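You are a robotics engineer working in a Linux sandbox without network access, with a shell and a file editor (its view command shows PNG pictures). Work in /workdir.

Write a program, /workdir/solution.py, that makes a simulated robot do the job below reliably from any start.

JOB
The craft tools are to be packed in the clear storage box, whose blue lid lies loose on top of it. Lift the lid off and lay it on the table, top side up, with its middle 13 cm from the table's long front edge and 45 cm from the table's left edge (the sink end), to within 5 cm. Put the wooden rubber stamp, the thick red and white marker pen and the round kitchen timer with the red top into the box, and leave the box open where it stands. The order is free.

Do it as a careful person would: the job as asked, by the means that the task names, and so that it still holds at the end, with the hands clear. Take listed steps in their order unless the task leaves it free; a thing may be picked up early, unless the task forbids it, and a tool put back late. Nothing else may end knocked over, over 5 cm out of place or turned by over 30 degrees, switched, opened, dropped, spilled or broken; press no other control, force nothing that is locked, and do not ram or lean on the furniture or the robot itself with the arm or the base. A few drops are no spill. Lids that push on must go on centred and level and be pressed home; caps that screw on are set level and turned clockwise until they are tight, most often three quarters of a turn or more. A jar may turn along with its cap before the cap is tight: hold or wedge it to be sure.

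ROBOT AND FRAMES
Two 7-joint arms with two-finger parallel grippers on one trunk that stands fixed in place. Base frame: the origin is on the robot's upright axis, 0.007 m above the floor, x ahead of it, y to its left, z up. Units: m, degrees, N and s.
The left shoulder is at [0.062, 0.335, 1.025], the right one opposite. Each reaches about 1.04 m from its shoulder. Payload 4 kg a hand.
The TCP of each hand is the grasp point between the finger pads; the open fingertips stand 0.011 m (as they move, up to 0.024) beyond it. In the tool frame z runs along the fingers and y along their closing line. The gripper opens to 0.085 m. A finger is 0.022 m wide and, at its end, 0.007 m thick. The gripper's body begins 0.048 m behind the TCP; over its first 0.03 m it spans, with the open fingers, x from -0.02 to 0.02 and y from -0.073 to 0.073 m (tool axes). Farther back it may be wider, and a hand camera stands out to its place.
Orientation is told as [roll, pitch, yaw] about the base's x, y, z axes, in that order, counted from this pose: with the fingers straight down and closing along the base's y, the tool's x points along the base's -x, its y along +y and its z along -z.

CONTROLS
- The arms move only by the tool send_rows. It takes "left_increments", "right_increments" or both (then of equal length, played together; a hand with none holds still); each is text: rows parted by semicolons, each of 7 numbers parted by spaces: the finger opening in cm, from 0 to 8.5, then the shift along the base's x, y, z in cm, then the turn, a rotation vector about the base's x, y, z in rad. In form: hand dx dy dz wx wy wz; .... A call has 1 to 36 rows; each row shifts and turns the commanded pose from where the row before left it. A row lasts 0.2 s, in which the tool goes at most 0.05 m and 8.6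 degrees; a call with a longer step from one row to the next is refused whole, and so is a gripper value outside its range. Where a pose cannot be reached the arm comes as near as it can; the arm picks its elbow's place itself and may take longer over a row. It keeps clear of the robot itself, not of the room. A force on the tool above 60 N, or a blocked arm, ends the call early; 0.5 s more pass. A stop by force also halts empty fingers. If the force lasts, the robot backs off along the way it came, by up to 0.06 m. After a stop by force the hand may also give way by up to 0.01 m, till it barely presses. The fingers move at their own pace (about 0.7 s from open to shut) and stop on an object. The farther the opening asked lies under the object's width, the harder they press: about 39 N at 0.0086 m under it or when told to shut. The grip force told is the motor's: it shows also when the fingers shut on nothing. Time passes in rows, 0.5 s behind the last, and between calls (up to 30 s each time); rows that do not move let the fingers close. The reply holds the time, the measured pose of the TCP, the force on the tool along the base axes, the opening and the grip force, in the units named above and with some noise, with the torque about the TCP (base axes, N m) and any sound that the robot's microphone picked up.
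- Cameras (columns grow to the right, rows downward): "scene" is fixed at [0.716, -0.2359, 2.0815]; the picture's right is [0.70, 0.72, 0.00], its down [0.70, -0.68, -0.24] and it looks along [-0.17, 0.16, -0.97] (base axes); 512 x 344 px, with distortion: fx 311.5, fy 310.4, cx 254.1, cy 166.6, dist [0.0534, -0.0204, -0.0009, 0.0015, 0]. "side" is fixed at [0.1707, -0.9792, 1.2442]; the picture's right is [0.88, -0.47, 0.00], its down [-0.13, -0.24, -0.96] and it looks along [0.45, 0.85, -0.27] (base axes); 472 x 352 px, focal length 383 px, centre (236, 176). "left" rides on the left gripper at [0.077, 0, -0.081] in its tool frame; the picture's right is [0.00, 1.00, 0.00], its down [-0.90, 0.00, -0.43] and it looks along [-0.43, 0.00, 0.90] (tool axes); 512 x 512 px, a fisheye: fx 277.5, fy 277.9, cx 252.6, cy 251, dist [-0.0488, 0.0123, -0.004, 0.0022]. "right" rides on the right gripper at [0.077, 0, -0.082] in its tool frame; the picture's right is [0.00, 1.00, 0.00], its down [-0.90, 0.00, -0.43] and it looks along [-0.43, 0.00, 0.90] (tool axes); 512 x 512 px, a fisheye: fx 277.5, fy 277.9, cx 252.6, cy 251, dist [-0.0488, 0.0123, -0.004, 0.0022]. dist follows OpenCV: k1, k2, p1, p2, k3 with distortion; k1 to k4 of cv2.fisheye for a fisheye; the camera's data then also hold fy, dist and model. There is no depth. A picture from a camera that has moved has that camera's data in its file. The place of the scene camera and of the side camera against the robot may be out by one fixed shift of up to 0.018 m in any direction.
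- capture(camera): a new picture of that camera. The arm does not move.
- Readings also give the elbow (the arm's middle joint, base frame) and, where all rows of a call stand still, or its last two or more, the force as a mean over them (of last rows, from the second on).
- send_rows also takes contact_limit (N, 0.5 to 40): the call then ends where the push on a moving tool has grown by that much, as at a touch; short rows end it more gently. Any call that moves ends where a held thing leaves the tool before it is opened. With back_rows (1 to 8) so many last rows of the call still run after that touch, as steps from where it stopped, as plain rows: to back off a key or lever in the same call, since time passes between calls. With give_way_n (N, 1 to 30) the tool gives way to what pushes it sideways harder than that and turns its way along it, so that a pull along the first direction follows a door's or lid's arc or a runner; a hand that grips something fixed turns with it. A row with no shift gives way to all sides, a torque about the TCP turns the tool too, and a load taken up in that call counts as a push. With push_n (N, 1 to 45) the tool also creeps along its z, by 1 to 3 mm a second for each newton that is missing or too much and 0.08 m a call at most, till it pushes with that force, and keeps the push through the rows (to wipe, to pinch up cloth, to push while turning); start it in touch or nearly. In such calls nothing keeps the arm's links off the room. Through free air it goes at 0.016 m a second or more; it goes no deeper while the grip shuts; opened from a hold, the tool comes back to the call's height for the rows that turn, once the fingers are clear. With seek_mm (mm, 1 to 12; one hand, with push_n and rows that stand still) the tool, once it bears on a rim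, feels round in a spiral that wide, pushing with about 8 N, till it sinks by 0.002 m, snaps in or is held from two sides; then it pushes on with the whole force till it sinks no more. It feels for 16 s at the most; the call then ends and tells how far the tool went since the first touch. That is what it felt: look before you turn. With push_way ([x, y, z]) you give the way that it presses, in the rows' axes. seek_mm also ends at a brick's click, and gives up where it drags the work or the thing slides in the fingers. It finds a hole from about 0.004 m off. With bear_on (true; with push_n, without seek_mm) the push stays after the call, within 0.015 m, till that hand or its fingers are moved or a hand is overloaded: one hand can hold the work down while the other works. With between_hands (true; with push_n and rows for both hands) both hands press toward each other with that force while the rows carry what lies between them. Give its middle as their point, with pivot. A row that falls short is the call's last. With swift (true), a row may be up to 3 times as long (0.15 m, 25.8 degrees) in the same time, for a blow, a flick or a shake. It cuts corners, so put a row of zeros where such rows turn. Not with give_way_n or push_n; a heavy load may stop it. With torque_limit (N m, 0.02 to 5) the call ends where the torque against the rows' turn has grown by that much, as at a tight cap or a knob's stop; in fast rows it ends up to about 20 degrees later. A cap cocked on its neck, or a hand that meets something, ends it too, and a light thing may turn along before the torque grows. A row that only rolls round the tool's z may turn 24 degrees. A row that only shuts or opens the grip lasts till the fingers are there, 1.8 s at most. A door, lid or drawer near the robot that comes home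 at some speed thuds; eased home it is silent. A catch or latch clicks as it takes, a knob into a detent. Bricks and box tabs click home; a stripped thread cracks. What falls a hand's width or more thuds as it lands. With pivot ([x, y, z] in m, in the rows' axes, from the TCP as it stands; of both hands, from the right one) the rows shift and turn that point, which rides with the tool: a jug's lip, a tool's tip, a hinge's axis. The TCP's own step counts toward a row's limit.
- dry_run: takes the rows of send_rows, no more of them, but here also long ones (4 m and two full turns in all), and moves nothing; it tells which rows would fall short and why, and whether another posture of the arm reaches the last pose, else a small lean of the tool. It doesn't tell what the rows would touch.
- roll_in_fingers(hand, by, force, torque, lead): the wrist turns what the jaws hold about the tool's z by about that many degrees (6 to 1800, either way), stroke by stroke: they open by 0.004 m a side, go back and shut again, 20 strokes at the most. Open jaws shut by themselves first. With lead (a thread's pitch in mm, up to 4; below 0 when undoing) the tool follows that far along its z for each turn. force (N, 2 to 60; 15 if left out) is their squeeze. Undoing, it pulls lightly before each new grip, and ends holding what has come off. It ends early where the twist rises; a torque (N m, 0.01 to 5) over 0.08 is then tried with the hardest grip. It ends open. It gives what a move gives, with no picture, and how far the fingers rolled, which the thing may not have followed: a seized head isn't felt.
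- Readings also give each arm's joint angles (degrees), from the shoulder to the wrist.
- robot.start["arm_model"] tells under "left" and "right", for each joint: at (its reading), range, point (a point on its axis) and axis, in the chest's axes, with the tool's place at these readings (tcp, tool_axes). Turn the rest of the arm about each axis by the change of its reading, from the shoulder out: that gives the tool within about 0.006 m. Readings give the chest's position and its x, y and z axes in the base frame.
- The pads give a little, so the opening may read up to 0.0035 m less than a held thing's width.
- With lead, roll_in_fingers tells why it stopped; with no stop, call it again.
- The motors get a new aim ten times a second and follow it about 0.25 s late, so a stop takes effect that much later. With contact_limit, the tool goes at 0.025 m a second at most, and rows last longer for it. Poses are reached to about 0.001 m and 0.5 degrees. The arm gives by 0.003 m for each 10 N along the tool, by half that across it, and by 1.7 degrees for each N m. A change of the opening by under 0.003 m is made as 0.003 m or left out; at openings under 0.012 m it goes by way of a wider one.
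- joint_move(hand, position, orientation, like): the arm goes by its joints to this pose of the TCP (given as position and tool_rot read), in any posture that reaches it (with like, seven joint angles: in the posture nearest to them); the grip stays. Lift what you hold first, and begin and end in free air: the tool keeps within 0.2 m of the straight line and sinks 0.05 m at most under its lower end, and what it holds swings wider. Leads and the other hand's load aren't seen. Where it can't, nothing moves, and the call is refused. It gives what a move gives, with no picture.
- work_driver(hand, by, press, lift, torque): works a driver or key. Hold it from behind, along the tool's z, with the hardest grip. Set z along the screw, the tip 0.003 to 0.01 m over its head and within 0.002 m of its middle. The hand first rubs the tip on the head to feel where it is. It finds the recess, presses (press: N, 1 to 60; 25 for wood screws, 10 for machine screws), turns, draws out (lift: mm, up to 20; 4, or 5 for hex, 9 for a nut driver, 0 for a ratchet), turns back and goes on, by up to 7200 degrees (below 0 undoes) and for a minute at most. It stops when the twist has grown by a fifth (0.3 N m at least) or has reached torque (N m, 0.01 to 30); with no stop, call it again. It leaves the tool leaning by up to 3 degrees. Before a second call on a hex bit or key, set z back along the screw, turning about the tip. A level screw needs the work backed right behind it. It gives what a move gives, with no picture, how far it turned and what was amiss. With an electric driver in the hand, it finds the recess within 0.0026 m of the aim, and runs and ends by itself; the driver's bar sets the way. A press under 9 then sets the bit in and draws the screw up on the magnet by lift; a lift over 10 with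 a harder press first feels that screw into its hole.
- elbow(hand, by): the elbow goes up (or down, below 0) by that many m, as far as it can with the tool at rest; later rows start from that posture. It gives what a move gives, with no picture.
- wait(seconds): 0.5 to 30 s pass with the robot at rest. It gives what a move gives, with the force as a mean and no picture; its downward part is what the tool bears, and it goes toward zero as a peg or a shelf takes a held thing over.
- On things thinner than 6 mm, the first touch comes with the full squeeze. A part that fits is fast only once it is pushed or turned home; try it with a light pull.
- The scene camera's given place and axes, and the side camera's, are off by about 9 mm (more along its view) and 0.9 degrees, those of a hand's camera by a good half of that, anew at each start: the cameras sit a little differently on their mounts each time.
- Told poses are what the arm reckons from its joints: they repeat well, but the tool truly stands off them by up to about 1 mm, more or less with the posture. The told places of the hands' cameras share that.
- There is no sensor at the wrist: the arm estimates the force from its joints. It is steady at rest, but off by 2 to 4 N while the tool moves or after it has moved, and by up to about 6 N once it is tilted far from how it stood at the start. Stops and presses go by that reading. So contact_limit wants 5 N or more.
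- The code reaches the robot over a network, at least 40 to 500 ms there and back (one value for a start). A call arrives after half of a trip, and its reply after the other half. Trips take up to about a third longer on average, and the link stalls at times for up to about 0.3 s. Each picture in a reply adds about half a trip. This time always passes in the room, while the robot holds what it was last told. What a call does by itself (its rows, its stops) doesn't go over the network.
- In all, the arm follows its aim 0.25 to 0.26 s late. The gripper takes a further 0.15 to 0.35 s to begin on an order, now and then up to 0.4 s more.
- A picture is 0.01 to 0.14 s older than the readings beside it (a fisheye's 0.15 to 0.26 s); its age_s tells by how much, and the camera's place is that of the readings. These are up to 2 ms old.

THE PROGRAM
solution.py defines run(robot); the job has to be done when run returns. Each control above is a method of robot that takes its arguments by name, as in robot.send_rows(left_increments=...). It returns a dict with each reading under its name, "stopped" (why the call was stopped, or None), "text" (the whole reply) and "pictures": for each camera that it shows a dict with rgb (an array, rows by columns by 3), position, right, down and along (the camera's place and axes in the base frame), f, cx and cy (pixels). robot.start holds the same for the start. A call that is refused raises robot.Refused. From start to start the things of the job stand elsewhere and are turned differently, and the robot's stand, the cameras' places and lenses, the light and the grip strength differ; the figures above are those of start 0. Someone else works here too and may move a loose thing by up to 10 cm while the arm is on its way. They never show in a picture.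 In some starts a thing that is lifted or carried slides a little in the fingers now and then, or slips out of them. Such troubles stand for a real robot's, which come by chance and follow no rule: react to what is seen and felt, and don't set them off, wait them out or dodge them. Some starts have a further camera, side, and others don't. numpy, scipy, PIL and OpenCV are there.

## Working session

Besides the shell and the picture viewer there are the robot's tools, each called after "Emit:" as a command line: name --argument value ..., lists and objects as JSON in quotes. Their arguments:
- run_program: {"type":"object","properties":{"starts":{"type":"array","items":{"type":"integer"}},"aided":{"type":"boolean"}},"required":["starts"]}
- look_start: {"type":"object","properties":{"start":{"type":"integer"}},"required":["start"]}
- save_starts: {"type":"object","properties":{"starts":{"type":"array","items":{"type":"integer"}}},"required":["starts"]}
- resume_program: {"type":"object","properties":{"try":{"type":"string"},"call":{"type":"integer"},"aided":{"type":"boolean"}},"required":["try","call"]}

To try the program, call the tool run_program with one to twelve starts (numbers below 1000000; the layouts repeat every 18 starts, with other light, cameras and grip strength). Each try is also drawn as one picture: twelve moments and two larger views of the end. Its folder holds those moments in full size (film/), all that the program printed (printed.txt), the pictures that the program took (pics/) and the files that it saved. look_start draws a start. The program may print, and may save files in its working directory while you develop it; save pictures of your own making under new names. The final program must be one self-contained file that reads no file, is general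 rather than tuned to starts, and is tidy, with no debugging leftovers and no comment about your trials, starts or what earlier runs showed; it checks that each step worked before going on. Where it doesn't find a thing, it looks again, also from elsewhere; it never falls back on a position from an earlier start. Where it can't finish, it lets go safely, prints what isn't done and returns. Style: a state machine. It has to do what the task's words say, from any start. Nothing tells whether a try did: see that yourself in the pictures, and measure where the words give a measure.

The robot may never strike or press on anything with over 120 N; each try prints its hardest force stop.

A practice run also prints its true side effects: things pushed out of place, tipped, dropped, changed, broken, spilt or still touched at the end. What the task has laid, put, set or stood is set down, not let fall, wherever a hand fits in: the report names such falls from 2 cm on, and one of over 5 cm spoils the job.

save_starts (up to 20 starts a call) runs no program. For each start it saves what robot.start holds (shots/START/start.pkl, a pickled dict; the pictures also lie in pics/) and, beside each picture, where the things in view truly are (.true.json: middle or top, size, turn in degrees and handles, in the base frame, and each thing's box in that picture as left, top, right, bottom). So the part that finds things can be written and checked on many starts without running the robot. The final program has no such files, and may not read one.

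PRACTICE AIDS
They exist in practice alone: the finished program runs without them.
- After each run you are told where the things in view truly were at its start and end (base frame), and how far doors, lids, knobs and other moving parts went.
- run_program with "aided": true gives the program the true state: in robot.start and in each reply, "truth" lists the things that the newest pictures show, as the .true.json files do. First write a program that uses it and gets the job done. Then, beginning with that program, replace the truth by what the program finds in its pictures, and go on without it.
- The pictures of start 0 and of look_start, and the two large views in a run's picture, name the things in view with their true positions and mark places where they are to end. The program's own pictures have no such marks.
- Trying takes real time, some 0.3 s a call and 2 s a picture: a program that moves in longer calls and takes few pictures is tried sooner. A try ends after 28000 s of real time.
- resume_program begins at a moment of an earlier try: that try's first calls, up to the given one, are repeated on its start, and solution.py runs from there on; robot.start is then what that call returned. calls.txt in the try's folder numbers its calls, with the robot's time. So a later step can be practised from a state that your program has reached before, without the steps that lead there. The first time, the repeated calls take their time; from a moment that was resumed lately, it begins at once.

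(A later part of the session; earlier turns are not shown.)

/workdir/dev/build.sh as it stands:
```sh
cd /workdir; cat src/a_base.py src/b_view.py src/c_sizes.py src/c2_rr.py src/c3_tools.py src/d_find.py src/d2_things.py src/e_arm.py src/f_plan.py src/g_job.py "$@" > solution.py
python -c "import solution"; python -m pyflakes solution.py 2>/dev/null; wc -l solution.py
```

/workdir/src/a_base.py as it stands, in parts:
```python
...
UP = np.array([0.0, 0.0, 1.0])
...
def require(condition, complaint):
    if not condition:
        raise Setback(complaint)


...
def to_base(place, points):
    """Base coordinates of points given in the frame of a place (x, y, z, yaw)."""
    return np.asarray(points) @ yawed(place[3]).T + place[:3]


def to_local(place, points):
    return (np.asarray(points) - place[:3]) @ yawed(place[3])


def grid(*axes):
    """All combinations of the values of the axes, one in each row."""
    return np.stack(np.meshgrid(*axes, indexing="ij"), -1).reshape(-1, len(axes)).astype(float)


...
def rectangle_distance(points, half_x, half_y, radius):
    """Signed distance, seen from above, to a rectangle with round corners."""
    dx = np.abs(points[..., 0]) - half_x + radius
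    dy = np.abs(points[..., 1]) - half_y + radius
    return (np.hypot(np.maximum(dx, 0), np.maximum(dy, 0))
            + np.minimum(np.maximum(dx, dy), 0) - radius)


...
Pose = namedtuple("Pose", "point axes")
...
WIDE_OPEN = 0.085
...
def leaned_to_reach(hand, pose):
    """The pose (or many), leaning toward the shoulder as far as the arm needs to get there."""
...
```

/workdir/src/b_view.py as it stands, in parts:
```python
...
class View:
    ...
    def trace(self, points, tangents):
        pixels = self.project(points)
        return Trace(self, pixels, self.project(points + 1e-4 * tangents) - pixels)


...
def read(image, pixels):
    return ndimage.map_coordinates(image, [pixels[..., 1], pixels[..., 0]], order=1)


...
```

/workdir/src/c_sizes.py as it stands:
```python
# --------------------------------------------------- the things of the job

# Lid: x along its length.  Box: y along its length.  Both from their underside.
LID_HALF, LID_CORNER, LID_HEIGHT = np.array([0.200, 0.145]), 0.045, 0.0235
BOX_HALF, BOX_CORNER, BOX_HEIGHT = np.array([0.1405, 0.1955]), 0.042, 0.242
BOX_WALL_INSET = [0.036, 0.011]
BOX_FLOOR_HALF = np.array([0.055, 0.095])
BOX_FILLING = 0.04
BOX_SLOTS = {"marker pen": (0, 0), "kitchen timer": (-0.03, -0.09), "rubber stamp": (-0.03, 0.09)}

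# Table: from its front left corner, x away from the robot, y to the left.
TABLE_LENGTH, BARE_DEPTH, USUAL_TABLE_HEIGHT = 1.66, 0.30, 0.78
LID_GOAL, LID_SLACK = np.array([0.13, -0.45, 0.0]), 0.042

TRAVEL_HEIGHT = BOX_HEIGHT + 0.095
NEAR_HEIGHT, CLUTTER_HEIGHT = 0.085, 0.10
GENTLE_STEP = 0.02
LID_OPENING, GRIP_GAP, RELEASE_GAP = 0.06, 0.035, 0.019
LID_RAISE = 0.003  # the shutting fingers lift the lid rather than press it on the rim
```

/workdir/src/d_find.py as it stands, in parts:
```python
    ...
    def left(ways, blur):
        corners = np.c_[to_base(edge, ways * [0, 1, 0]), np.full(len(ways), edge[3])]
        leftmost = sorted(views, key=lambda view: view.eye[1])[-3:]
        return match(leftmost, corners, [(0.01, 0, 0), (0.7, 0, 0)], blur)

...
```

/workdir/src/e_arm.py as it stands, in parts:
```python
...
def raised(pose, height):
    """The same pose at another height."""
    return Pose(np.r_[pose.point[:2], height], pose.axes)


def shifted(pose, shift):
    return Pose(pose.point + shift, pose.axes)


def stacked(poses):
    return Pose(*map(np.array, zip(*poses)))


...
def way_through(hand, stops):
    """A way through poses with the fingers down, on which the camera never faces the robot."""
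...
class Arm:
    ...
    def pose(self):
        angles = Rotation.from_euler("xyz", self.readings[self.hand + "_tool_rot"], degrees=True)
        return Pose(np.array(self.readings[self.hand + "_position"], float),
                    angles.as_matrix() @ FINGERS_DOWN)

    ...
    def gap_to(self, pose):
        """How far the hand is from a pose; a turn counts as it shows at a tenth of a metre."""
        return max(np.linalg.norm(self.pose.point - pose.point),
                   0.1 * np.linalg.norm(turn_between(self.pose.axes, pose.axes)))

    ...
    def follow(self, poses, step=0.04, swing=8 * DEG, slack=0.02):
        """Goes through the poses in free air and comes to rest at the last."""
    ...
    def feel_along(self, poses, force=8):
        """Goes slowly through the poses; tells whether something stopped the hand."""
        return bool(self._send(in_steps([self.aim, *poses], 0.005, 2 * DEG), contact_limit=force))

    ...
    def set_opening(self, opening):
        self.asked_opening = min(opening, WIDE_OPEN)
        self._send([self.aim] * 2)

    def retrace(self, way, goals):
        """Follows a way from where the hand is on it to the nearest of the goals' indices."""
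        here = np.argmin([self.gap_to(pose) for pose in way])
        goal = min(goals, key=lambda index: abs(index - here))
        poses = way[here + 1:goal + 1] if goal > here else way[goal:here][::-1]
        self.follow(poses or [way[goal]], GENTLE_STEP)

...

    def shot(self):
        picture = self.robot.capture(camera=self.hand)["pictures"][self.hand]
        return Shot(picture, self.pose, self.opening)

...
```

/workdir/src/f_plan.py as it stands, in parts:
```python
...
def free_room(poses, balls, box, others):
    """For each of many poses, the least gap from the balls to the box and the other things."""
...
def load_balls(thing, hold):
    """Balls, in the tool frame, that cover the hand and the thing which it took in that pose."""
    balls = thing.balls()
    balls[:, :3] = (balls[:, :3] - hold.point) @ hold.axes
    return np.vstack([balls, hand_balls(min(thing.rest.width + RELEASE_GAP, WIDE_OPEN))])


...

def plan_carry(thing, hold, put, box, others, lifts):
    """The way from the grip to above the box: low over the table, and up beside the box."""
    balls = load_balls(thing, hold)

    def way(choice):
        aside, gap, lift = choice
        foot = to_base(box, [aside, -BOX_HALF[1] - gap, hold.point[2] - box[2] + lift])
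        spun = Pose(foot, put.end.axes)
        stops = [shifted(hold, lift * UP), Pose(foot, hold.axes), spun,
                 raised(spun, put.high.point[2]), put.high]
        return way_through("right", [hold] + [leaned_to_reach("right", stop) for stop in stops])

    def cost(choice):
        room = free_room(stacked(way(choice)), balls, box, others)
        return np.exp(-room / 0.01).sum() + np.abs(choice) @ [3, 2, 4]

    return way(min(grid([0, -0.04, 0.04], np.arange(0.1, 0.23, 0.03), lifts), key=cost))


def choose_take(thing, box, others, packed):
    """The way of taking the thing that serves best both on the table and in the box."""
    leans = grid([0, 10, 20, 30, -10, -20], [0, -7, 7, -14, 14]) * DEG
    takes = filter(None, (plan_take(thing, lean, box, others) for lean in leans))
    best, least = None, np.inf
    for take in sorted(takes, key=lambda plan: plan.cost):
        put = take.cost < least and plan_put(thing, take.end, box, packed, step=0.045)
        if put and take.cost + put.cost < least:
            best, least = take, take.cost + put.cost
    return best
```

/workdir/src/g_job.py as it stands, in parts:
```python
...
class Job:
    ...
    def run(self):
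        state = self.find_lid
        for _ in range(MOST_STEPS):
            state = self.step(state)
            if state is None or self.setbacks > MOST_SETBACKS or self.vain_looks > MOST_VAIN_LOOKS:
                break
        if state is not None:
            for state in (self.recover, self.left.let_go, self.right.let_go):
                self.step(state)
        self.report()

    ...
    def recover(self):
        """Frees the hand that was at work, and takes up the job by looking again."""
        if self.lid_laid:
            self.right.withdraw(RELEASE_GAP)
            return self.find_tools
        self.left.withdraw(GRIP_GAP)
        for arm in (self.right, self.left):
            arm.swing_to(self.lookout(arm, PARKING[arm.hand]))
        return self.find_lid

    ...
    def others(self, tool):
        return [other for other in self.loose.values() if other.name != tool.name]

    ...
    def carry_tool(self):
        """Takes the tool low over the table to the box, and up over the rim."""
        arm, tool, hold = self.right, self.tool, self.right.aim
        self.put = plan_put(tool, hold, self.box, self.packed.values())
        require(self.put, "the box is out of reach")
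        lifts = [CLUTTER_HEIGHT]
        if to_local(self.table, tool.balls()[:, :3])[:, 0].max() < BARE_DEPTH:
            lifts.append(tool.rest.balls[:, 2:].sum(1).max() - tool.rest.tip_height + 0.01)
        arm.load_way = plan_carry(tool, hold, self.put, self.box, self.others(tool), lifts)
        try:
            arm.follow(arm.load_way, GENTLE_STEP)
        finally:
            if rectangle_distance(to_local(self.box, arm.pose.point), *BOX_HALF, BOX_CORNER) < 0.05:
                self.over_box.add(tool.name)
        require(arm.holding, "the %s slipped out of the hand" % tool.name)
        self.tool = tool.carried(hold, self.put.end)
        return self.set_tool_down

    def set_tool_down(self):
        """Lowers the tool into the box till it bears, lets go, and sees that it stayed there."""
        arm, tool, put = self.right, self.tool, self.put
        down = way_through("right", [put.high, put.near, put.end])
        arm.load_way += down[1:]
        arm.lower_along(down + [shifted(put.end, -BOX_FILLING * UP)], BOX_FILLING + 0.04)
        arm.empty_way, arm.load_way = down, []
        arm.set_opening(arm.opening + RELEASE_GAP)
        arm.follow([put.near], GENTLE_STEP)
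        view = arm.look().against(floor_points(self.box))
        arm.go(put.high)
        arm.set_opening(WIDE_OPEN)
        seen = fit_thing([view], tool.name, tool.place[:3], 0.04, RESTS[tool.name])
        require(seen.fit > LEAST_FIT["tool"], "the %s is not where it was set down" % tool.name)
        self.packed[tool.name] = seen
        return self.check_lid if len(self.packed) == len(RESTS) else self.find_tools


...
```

```bash
cd /workdir && cat > dev/slips.sh <<'E'
for d in runs/$1_*; do grep -B2 "left the tool" $d/trace.txt | grep -v "^--\|STATE" | sed "s/^ */${d#runs/*_start}: /; s/(right hand).*comman[a-z]*//; s/F \[[^]]*\]//" | cut -c1-150; done
E
bash dev/slips.sh 022; grep -n "SETBACK" runs/022_start30/trace.txt | head -6; awk 'NR>=60' runs/022_start30/trace.txt | grep -v "capture\|fit_box" | cut -c1-210 | head -150 | tail -125
```

```text
15: 67 r 197.8 [0.4832, -0.225, 0.9628]  0.0168 25.8 [0.485, -0.225, 0.944] 49.0 0   
15: 68 r 199.1 [0.4832, -0.2249, 1.0112]  0.0 19.0 [0.474, -0.237, 0.794] 48.0 18 stopped in row 3 (right hand): the held thing left the tool; the com
15: 106 r 304.9 [0.6121, -0.3983, 0.8108]  0.0612 25.3 [0.61, -0.398, 0.801] -110.0 0   
15: 107 r 310.2 [0.4876, -0.2835, 0.8866]  0.0507 0.1 [0.483, -0.285, 0.801] -75.0 0 stopped in row 23 (right hand): the held thing left the tool; the
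15: 123 r 361.5 [0.4851, -0.2834, 0.8098]  0.0616 26.2 [0.483, -0.285, 0.801] -75.0 0   
15: 124 r 369.0 [0.4881, -0.2833, 1.0675]  0.0472 1.8 [0.493, -0.283, 0.801] 74.0 0 stopped in row 34 (right hand): the held thing left the tool; the 
24: 47 r 131.3 [0.5437, -0.3296, 0.8332]  0.0248 39.0 [0.544, -0.33, 0.817] 155.0 0   
24: 48 r 134.7 [0.5703, -0.3461, 0.9284]  0.0 29.9 [0.577, -0.342, 0.817] 174.0 0 stopped in row 14 (right hand): the held thing left the tool; the co
24: 108 r 310.6 [0.6603, -0.61, 0.8031]  0.062 38.7 [0.663, -0.611, 0.795] -91.0 0   
24: 109 r 314.2 [0.606, -0.4985, 0.8791]  0.0099 1.2 [0.627, -0.511, 0.795] -90.0 0 stopped in row 12 (right hand): the held thing left the tool; the 
28: 89 r 267.8 [0.6654, -0.2685, 0.8986]  0.0253 28.8 [0.665, -0.27, 0.879] 22.0 0   
28: 90 r 269.4 [0.6649, -0.269, 0.9279]  0.0 21.3 [0.678, -0.315, 0.823] 75.0 1 stopped in row 5 (right hand): the held thing left the tool; the comma
30: 48 r 119.7 [0.7208, -0.2106, 0.8262]  0.0253 45.0 [0.72, -0.211, 0.809] 11.0 1   
30: 49 r 126.6 [0.5571, -0.2193, 1.0929]  0.0 26.4 [0.665, -0.218, 0.798] -146.0 100 stopped in row 31 (right hand): the held thing left the tool; the
30: 109 r 308.4 [0.6677, -0.4542, 0.7948]  0.0619 43.8 [0.667, -0.453, 0.787] 94.0 0   
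30: 110 r 314.4 [0.5512, -0.2804, 0.8713]  0.0471 1.7 [0.551, -0.279, 0.787] 158.0 0 stopped in row 27 (right hand): the held thing left the tool; the
30: 126 r 361.6 [0.5519, -0.2795, 0.7948]  0.0616 43.9 [0.551, -0.28, 0.787] 158.0 0   
30: 127 r 366.3 [0.5525, -0.2784, 0.8727]  0.0496 1.7 [0.554, -0.284, 0.787] -109.0 0 stopped in row 21 (right hand): the held thing left the tool; th
6: 91 r 241.3 [0.6619, -0.6107, 0.8116]  0.0622 37.6 [0.664, -0.611, 0.805] -91.0 0   
6: 92 r 248.6 [0.5578, -0.4065, 0.8878]  0.0 23.4 [0.559, -0.408, 0.805] -10.0 0 stopped in row 30 (right hand): the held thing left the tool; the com
7: 44 r 115.6 [0.728, -0.3365, 0.7946]  0.062 43.4 [0.728, -0.336, 0.788] 90.0 0   
7: 45 r 117.8 [0.705, -0.3225, 0.8704]  0.0 19.2 [0.736, -0.324, 0.788] 91.0 0 stopped in row 7 (right hand): the held thing left the tool; the comma 
79:SETBACK
177:SETBACK
206:SETBACK
241:SETBACK
245:SETBACK
248:SETBACK
   > candidates ['mar r0 [ 0.743 -0.375  0.769  4.689] 0.61', 'mar r0 [ 0.745 -0.333  0.769  1.525] 0.36', 'mar r0 [ 0.744 -0.46   0.769  1.621] 0.18'] 6.0s
   > fallen_candidates ['mar r0 [1.072 0.066 0.769 4.22 ] 0.16', 'mar r0 [1.059 0.075 0.769 4.469] 0.14', 'mar r0 [1.065 0.158 0.769 2.655] 0.13'] 5.4s
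   > candidates ['kit r0 [ 0.666 -0.454  0.769  0.   ] 0.43', 'kit r0 [ 0.666 -0.454  0.769  0.   ] 0.43', 'kit r0 [ 0.803 -0.216  0.769  0.   ] 0.09'] 1.1s
   > fallen_candidates ['kit r1 [1.001 0.168 0.769 3.785] 0.11', 'kit r2 [ 0.668 -0.189  0.769  3.687] 0.11', 'kit r2 [ 0.677 -0.2    0.769  3.403] 0.09'] 16.5s
   > candidates ['rub r0 [ 0.619 -0.712  0.769  1.604] 0.21', 'rub r0 [ 0.619 -0.712  0.769  1.604] 0.21', 'rub r0 [ 0.648 -0.221  0.769  0.087] 0.16'] 8.1s
   > fallen_candidates ['rub r3 [ 0.65  -0.223  0.769  0.172] 0.39', 'rub r3 [ 0.649 -0.22   0.769  0.415] 0.23', 'rub r3 [ 0.724 -0.217  0.769  3.205] 0.13'] 27.5s
STATE choose_tool rub r0 [ 0.72  -0.211  0.769  0.185] 0.59 
   > choose_take cost 0.06 room 0.060 [ 0.17  0.03 -0.98] 0.2s
STATE reach_tool rub r3 [ 0.65  -0.223  0.769  0.172] 0.39 
   59 r 171.8 [0.6498, -0.2249, 1.1052] F [0.5, -1.0, 1.1] 0.0851 0.0 [0.676, -0.217, 0.791] -170.0 110   [10 33  1 50  0 86  0]
   61 r 174.2 [0.6495, -0.2227, 0.8871] F [0.2, -0.3, -0.1] 0.0851 0.0 [0.676, -0.217, 0.791] -170.0 110   
STATE grip_tool rub r3 [ 0.65  -0.222  0.769  6.475] 0.34 
   63 r 177.7 [0.6495, -0.2227, 0.8867] F [0.0, -0.2, -0.9] 0.0652 0.1 [0.676, -0.217, 0.791] -170.0 110   
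   64 r 181.7 [0.6503, -0.2226, 0.8012] F [-0.2, -0.7, 0.3] 0.0652 0.0 [0.676, -0.217, 0.791] -170.0 110   
   65 r 183.3 [0.6499, -0.2226, 0.8018] F [-0.2, -0.4, 0.1] 0.03 44.4 [0.676, -0.218, 0.791] -170.0 111   
STATE carry_tool rub r3 [ 0.65  -0.222  0.769  6.475] 0.34 
   66 r 191.2 [0.5661, -0.0432, 1.1065] F [0.0, 0.2, 0.8] 0.03 44.9 [0.59, -0.029, 1.099] -155.0 104   
   67 r 194.2 [0.5765, 0.1707, 1.107] F [1.0, -1.9, -1.2] 0.03 44.8 [0.6, 0.186, 1.104] -175.0 96   
   put room 0.040 cost 0.46
STATE set_tool_down rub r3 [0.576 0.172 0.809 6.824] 0.34 
   68 r 201.9 [0.5766, 0.171, 0.9493] F [0.1, -1.4, 1.0] 0.03 45.0 [0.6, 0.185, 0.94] -151.0 109   
   69 r 207.7 [0.5768, 0.1717, 0.8419] F [-0.5, -0.8, 3.2] 0.03 44.7 [0.6, 0.186, 0.832] -150.0 111 stopped in row 26 (right hand): the force on the tool changed by as mu  
   70 r 209.1 [0.5768, 0.1717, 0.8418] F [-0.1, -0.5, 2.3] 0.0492 0.0 [0.599, 0.186, 0.831] -148.0 111   
   71 r 210.8 [0.576, 0.1721, 0.9262] F [0.3, -1.1, 0.2] 0.0492 0.0 [0.599, 0.186, 0.831] -148.0 111   
   73 r 212.8 [0.5765, 0.1714, 1.1059] F [1.4, -1.8, 0.4] 0.0492 0.1 [0.599, 0.186, 0.831] -148.0 111   
   74 r 214.4 [0.5765, 0.1715, 1.106] F [1.4, -1.9, 0.4] 0.0851 0.1 [0.599, 0.186, 0.831] -148.0 111   
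STATE find_tools  ['rub r3 [0.579 0.173 0.809 0.537] 0.44']
   75 r 217.9 [0.4636, 0.0064, 1.1846] F [-0.2, 1.4, 0.9] 0.0851 0.0 [0.599, 0.186, 0.831] -148.0 111   [ 51  18   2  63  16  84 -48]
   77 r 220.1 [0.5235, -0.214, 1.1152] F [-1.2, -0.2, 0.0] 0.0851 0.1 [0.599, 0.186, 0.831] -148.0 111   
   79 r 222.4 [0.5438, -0.454, 1.0851] F [-0.8, 1.2, -0.9] 0.0851 0.1 [0.599, 0.186, 0.831] -148.0 111   
   > candidates ['mar r0 [ 0.742 -0.375  0.769  4.689] 0.64', 'mar r0 [ 0.742 -0.374  0.769  4.684] 0.64', 'mar r0 [ 0.744 -0.333  0.769  1.537] 0.35'] 5.9s
   > candidates ['kit r0 [ 0.666 -0.454  0.769  0.   ] 0.44', 'kit r0 [ 0.666 -0.453  0.769  0.   ] 0.44', 'kit r0 [ 0.802 -0.217  0.769  0.   ] 0.07'] 0.5s
STATE choose_tool rub r3 [0.576 0.172 0.809 6.824] 0.34 
   > choose_take cost 0.25 room 0.046 [-0.   -0.17 -0.98] 0.1s
STATE reach_tool mar r0 [ 0.742 -0.375  0.769  4.689] 0.64 
   81 r 237.5 [0.7424, -0.3717, 1.1061] F [-0.8, 0.6, -1.0] 0.0851 0.1 [0.742, -0.374, 0.778] -91.0 0   [  2  42   3  38   9  82 -90]
   83 r 239.9 [0.7428, -0.3711, 0.8797] F [0.0, -1.7, 0.6] 0.0851 0.1 [0.742, -0.374, 0.778] -91.0 0   
STATE grip_tool mar r0 [ 0.741 -0.376  0.769  4.689] 0.57 
   85 r 242.1 [0.7416, -0.3726, 0.8806] F [0.0, -1.8, 0.6] 0.0532 0.0 [0.742, -0.374, 0.778] -91.0 0   
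   86 r 246.0 [0.7414, -0.3726, 0.7954] F [0.0, 0.3, 0.1] 0.0532 0.0 [0.742, -0.374, 0.778] -91.0 0   
   87 r 247.6 [0.7414, -0.3727, 0.7958] F [-0.1, 0.3, 0.1] 0.0167 44.5 [0.74, -0.374, 0.778] -91.0 2   
STATE carry_tool mar r0 [ 0.741 -0.376  0.769  4.689] 0.57 
   88 r 255.6 [0.5563, -0.2185, 0.896] F [-0.7, -0.5, -0.3] 0.0167 44.9 [0.558, -0.219, 0.879] 21.0 2   
   89 r 262.2 [0.582, 0.0741, 1.1058] F [0.7, -1.6, 0.2] 0.0167 45.0 [0.585, 0.074, 1.088] 29.0 5   
   put room 0.038 cost 0.35
STATE set_tool_down mar r0 [0.584 0.076 0.809 6.784] 0.57 
   90 r 269.9 [0.5826, 0.0742, 0.9448] F [0.8, -1.0, 0.9] 0.0167 44.8 [0.585, 0.074, 0.927] 29.0 2   
   91 r 275.8 [0.5828, 0.0741, 0.8357] F [-0.8, -1.0, 0.7] 0.0167 44.7 [0.585, 0.074, 0.818] 29.0 2 stopped in row 26 (right hand): the force on the tool changed by as mu  
   92 r 277.4 [0.5828, 0.0741, 0.8357] F [-0.6, -0.8, -0.1] 0.0365 0.0 [0.584, 0.074, 0.818] 29.0 0   
   93 r 279.1 [0.5807, 0.074, 0.9213] F [-0.1, -0.5, -2.2] 0.0365 0.2 [0.584, 0.074, 0.818] 29.0 0   
   95 r 281.1 [0.5804, 0.074, 1.1054] F [1.3, 0.1, 0.1] 0.0365 0.1 [0.584, 0.074, 0.818] 29.0 0   
   96 r 283.0 [0.5804, 0.074, 1.1054] F [1.2, 0.0, 0.1] 0.0851 0.0 [0.584, 0.074, 0.818] 29.0 0   
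STATE find_tools  ['rub r3 [0.579 0.173 0.809 0.537] 0.44', 'mar r0 [0.584 0.074 0.809 0.497] 0.53']
   97 r 285.8 [0.4649, 0.005, 1.1843] F [0.4, 0.4, -1.2] 0.0851 0.0 [0.584, 0.074, 0.818] 29.0 0   [ 48  18  -1  63  17  84 -49]
   99 r 287.8 [0.5252, -0.2149, 1.1156] F [0.8, 0.9, 0.7] 0.0851 0.0 [0.584, 0.074, 0.818] 29.0 0   
   101 r 290.1 [0.5453, -0.4545, 1.0849] F [1.1, 0.7, -0.1] 0.0851 0.0 [0.584, 0.074, 0.818] 29.0 0   
   > candidates ['kit r0 [ 0.665 -0.453  0.769  0.   ] 0.44', 'kit r0 [ 0.665 -0.454  0.769  0.   ] 0.44', 'kit r0 [ 0.802 -0.217  0.769  0.   ] 0.09'] 0.5s
STATE choose_tool mar r0 [0.584 0.076 0.809 6.784] 0.57 
   > choose_take cost 0.24 room 0.313 [-0.22  0.26 -0.94] 0.7s
STATE reach_tool kit r0 [ 0.665 -0.453  0.769  0.   ] 0.44 
   103 r 297.6 [0.6663, -0.4545, 1.1062] F [0.7, 1.1, -1.7] 0.0851 0.0 [0.667, -0.453, 0.787] 94.0 0   [-18  41   3  38 -16  96 -35]
   105 r 300.1 [0.6657, -0.4551, 0.8797] F [1.3, -2.1, -1.0] 0.0851 0.1 [0.667, -0.453, 0.787] 94.0 0   
STATE grip_tool kit r0 [ 0.667 -0.452  0.769  0.   ] 0.59 
   107 r 302.3 [0.6682, -0.4537, 0.8799] F [0.6, -2.0, -0.7] 0.0851 0.0 [0.667, -0.453, 0.787] 94.0 0   
   108 r 306.3 [0.6679, -0.4537, 0.7937] F [0.5, -1.6, -0.4] 0.0851 0.1 [0.667, -0.453, 0.787] 94.0 0   
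   109 r 308.4 [0.6677, -0.4542, 0.7948] F [0.3, -1.7, 0.4] 0.0619 43.8 [0.667, -0.453, 0.787] 94.0 0   
STATE carry_tool kit r0 [ 0.667 -0.452  0.769  0.   ] 0.59 
   110 r 314.4 [0.5512, -0.2804, 0.8713] F [0.2, -0.9, -0.6] 0.0471 1.7 [0.551, -0.279, 0.787] 158.0 0 stopped in row 27 (right hand): the held thing left the tool; the comm  
SETBACK
   put room 0.019 cost 1.20
STATE recover  
   111 r 316.1 [0.5513, -0.2802, 0.8712] F [0.1, -0.7, -0.9] 0.0663 0.0 [0.551, -0.279, 0.787] 158.0 0   
   112 r 321.9 [0.5508, -0.279, 1.1054] F [1.0, 0.6, -1.5] 0.0663 0.2 [0.551, -0.279, 0.787] 158.0 0   
   113 r 323.3 [0.5508, -0.279, 1.1054] F [1.0, 0.5, -1.4] 0.0851 0.1 [0.551, -0.279, 0.787] 158.0 0   
STATE find_tools  ['rub r3 [0.579 0.173 0.809 0.537] 0.44', 'mar r0 [0.584 0.074 0.809 0.497] 0.53']
   114 r 330.5 [0.4645, 0.0044, 1.1851] F [0.0, 0.9, -2.0] 0.0851 0.0 [0.551, -0.279, 0.787] 158.0 0   [ 47  19  -3  62  18  85 -49]
   116 r 332.8 [0.5251, -0.2159, 1.1149] F [0.3, 0.3, -0.7] 0.0851 0.1 [0.551, -0.279, 0.787] 158.0 0   
   118 r 335.0 [0.5453, -0.4554, 1.085] F [0.0, 1.4, -0.7] 0.0851 0.1 [0.551, -0.279, 0.787] 158.0 0   
   > candidates ['kit r0 [ 0.55  -0.279  0.769  0.   ] 0.47', 'kit r0 [ 0.55  -0.279  0.769  0.   ] 0.47', 'kit r0 [ 0.802 -0.217  0.769  0.   ] 0.08'] 0.5s
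   > fallen_candidates ['kit r0 [ 0.55  -0.28   0.769  0.   ] 0.47', 'kit r0 [ 0.55  -0.28   0.769  0.   ] 0.47', 'kit r0 [ 0.55  -0.279  0.769  0.   ] 0.47'] 9.3s
STATE choose_tool kit r0 [ 0.667 -0.452  0.769  0.   ] 0.59 
   > choose_take cost 0.19 room 0.110 [-0.34 -0.06 -0.94] 0.4s
STATE reach_tool kit r0 [ 0.55  -0.28   0.769  0.   ] 0.47 
   120 r 350.8 [0.5542, -0.2796, 1.1061] F [1.9, -2.7, -0.9] 0.0851 0.1 [0.551, -0.279, 0.787] 158.0 0   [  7  41   2  38   0 118   5]
   122 r 353.2 [0.5521, -0.2797, 0.8792] F [1.2, -1.2, -0.4] 0.0851 0.1 [0.551, -0.279, 0.787] 158.0 0   
STATE grip_tool kit r0 [ 0.551 -0.28   0.769  0.   ] 0.57 
   124 r 355.6 [0.5521, -0.2797, 0.8797] F [1.0, -1.3, -0.5] 0.0851 0.0 [0.551, -0.279, 0.787] 158.0 0   
   125 r 359.5 [0.5518, -0.2796, 0.7945] F [0.9, -0.4, 0.6] 0.0851 0.0 [0.551, -0.279, 0.787] 158.0 0   
   126 r 361.6 [0.5519, -0.2795, 0.7948] F [0.8, -0.8, 0.8] 0.0616 43.9 [0.551, -0.28, 0.787] 158.0 0   
STATE carry_tool kit r0 [ 0.551 -0.28   0.769  0.   ] 0.57 
   127 r 366.3 [0.5525, -0.2784, 0.8727] F [0.3, -0.9, -0.3] 0.0496 1.7 [0.554, -0.284, 0.787] -109.0 0 stopped in row 21 (right hand): the held thing left the tool; the comm  
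SETBACK
   put room 0.018 cost 1.29
STATE recover  
   128 r 367.7 [0.5522, -0.2782, 0.8727] F [0.3, -0.8, -0.5] 0.0684 0.1 [0.554, -0.284, 0.787] -109.0 0   
   129 r 370.8 [0.5522, -0.2774, 1.1059] F [0.6, 1.1, 1.1] 0.0684 0.0 [0.554, -0.284, 0.787] -109.0 0   
   130 r 372.2 [0.5522, -0.2775, 1.1059] F [0.6, 1.1, 1.1] 0.0851 0.0 [0.554, -0.284, 0.787] -109.0 0   
STATE find_tools  ['rub r3 [0.579 0.173 0.809 0.537] 0.44', 'mar r0 [0.584 0.074 0.809 0.497] 0.53']
   131 r 379.6 [0.4649, 0.0057, 1.1852] F [0.3, -0.6, -0.8] 0.0851 0.0 [0.554, -0.284, 0.787] -109.0 0   [ 48  18  -3  63  18  84 -50]
   133 r 381.8 [0.5245, -0.214, 1.115] F [-0.6, -0.1, -1.1] 0.0851 0.0 [0.554, -0.284, 0.787] -109.0 0   
   135 r 384.2 [0.545, -0.4537, 1.0847] F [0.0, -1.1, -0.5] 0.0851 0.1 [0.554, -0.284, 0.787] -109.0 0   
   > candidates ['kit r0 [ 0.554 -0.284  0.769  0.   ] 0.45', 'kit r0 [ 0.554 -0.284  0.769  0.   ] 0.44', 'kit r0 [ 0.802 -0.217  0.769  0.   ] 0.07'] 0.6s
   > fallen_candidates ['kit r0 [ 0.554 -0.284  0.769  0.   ] 0.45', 'kit r0 [ 0.554 -0.284  0.769  0.   ] 0.45', 'kit r0 [ 0.554 -0.284  0.769  0.   ] 0.45'] 9.0s
STATE choose_tool kit r0 [ 0.551 -0.28   0.769  0.   ] 0.57 
   > choose_take cost 0.19 room 0.114 [-0.34 -0.06 -0.94] 0.5s
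STATE reach_tool kit r0 [ 0.554 -0.284  0.769  0.   ] 0.45 
   137 r 400.4 [0.5551, -0.2835, 1.1061] F [2.1, -1.9, -0.5] 0.0851 0.1 [0.554, -0.284, 0.787] -109.0 0   [  6  41   1  38   1 118   5]
   139 r 402.8 [0.555, -0.2843, 0.8797] F [2.5, -1.6, -0.4] 0.0851 0.1 [0.554, -0.284, 0.787] -109.0 0   
STATE grip_tool kit r0 [ 0.554 -0.284  0.769  0.   ] 0.60 
   141 r 405.1 [0.5552, -0.2843, 0.8802] F [2.6, -1.6, -0.3] 0.0851 0.1 [0.554, -0.284, 0.787] -109.0 0   
   142 r 409.1 [0.5557, -0.2841, 0.7947] F [0.8, -1.3, 0.9] 0.0851 0.1 [0.554, -0.284, 0.787] -109.0 0   
   143 r 411.1 [0.5557, -0.284, 0.7948] F [1.0, -1.5, 1.2] 0.0616 44.7 [0.555, -0.284, 0.787] -109.0 0   
STATE carry_tool kit r0 [ 0.554 -0.284  0.769  0.   ] 0.60 
   144 r 419.1 [0.5657, -0.2046, 1.1046] F [0.9, -1.4, -1.6] 0.0612 44.3 [0.568, -0.2, 1.052] -5.0 4   
   145 r 422.3 [0.6076, 0.0148, 1.105] F [1.1, -0.4, -3.2] 0.0612 44.2 [0.618, 0.025, 1.054] -2.0 15   
   put room 0.018 cost 1.27
STATE set_tool_down kit r0 [0.608 0.013 0.809 1.745] 0.60 
   146 r 430.0 [0.6068, 0.0141, 0.9438] F [-0.5, -0.8, -3.1] 0.0612 44.0 [0.607, 0.018, 0.891] -5.0 2   
   147 r 433.9 [0.6072, 0.0145, 0.8792] F [0.7, -0.1, 0.2] 0.0612 44.0 [0.606, 0.018, 0.827] -6.0 0 stopped in row 17 (right hand): the force on the tool changed by as mu  
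   148 r 435.1 [0.6072, 0.0147, 0.8792] F [0.8, 0.0, 0.3] 0.0612 43.6 [0.606, 0.018, 0.827] -6.0 0 stopped in row 3 (right hand): the force on the tool changed by as muc  
SETBACK
STATE recover  
   149 r 443.0 [0.5513, -0.2782, 0.9684] F [1.0, -1.3, -2.9] 0.0593 43.9 [0.549, -0.276, 0.912] -7.0 4   
   150 r 448.8 [0.5595, -0.2818, 0.8535] F [-2.7, 1.1, 34.2] 0.05 44.0 [0.559, -0.28, 0.792] -107.0 12   
SETBACK
```

```bash
cd /workdir && python - <<'E'
p='src/e_arm.py'; s=open(p).read()
a=s.index('    def retrace('); b=s.index('    def shot(')
s=s[:a]+'''    def index_on(self, way):
        return int(np.argmin([self.gap_to(pose) for pose in way]))

    def put_back(self):
        """Sets a load down where it was taken or, if that way is barred, on what is under it."""
        self.feel_along(self.load_way[self.index_on(self.load_way)::-1], force=12)
        if self.gap_to(self.load_way[0]) < LONGEST_SLIDE:
            self.load_way = []
        else:
            self.feel_along([shifted(self.aim, -TRAVEL_HEIGHT * UP)])

    def withdraw(self, gap):
        """Puts any load back, opens by that gap and follows its way up into free air."""
        if self.holding and self.load_way:
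            self.put_back()
        self.set_opening(self.opening + gap)
        way = self.load_way or self.empty_way
        if way:
            here, heights = self.index_on(way), stacked(way).point[:, 2]
            tops = np.flatnonzero(heights > heights.max() - 0.005)
            top = tops[np.abs(tops - here).argmin()]
            self.follow(way[here:top + 1] or way[top:here + 1][::-1], GENTLE_STEP, slack=0.05)
        self.empty_way, self.load_way = [], []
        self.set_opening(WIDE_OPEN)

'''+s[b:]
open(p,'w').write(s)
p='src/c_sizes.py'; s=open(p).read()
s=s.replace("BOX_HEIGHT + 0.095","BOX_HEIGHT + 0.11").replace("GENTLE_STEP = 0.02\n","GENTLE_STEP, LONGEST_SLIDE = 0.02, 0.065\n")
open(p,'w').write(s)
p='src/f_plan.py'; s=open(p).read()
a=s.index('def plan_carry('); b=s.index('def choose_take(')
s=s[:a]+'''def plan_carry(thing, hold, put, box, others, lifts):
    """Two ways: low over the table to a free spot beside the box, and from there over the rim."""
    balls = load_balls(thing, hold)

    def ways(choice):
        aside, gap, lift = choice
        foot = to_base(box, [aside, -BOX_HALF[1] - gap, hold.point[2] - box[2] + lift])
        spun = Pose(foot, put.end.axes)
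        stops = [hold, shifted(hold, lift * UP), Pose(foot, hold.axes), spun,
                 raised(spun, put.high.point[2]), put.high]
        stops = [leaned_to_reach("right", stop) for stop in stops]
        return way_through("right", stops[:4]), way_through("right", stops[3:])

    def cost(choice):
        low, over = ways(choice)
        room = free_room(stacked(low + over), balls, box, others)
        return np.exp(-room / 0.01).sum() + np.abs(choice) @ [3, 2, 4]

    return ways(min(grid([0, -0.04, 0.04], np.arange(0.1, 0.23, 0.03), lifts), key=cost))


'''+s[b:]
open(p,'w').write(s)
p='src/g_job.py'; s=open(p).read()
s=s.replace('''            for state in (self.recover, self.left.let_go, self.right.let_go):
                self.step(state)
''','''            self.step(self.recover)
''')
s=s.replace('''        arm.load_way = plan_carry(tool, hold, self.put, self.box, self.others(tool), lifts)
        try:
            arm.follow(arm.load_way, GENTLE_STEP)
        finally:
            if rectangle_distance(to_local(self.box, arm.pose.point), *BOX_HALF, BOX_CORNER) < 0.05:
                self.over_box.add(tool.name)
        require(arm.holding, "the %s slipped out of the hand" % tool.name)
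''','''        low, over = plan_carry(tool, hold, self.put, self.box, self.others(tool), lifts)
        arm.load_way = low + over
        for way, step in ((low, GENTLE_STEP), (over, 2 * GENTLE_STEP)):
            arm.follow(way[1:], step)
            require(arm.holding, "the %s slipped out of the hand" % tool.name)
''')
s=s.replace('''        if self.lid_laid:
            self.right.withdraw(RELEASE_GAP)
''','''        if self.lid_laid:
            from_middle = to_local(self.box, self.right.pose.point)
            if self.tool and rectangle_distance(from_middle, *BOX_HALF, BOX_CORNER) < 0.05:
                self.over_box.add(self.tool.name)
            self.right.withdraw(RELEASE_GAP)
''')
s=s.replace("BOX_FILLING + 0.04)","BOX_FILLING + LONGEST_SLIDE)")
open(p,'w').write(s)
E
bash dev/build.sh dev/spy.py
```

```text
1535 solution.py
```

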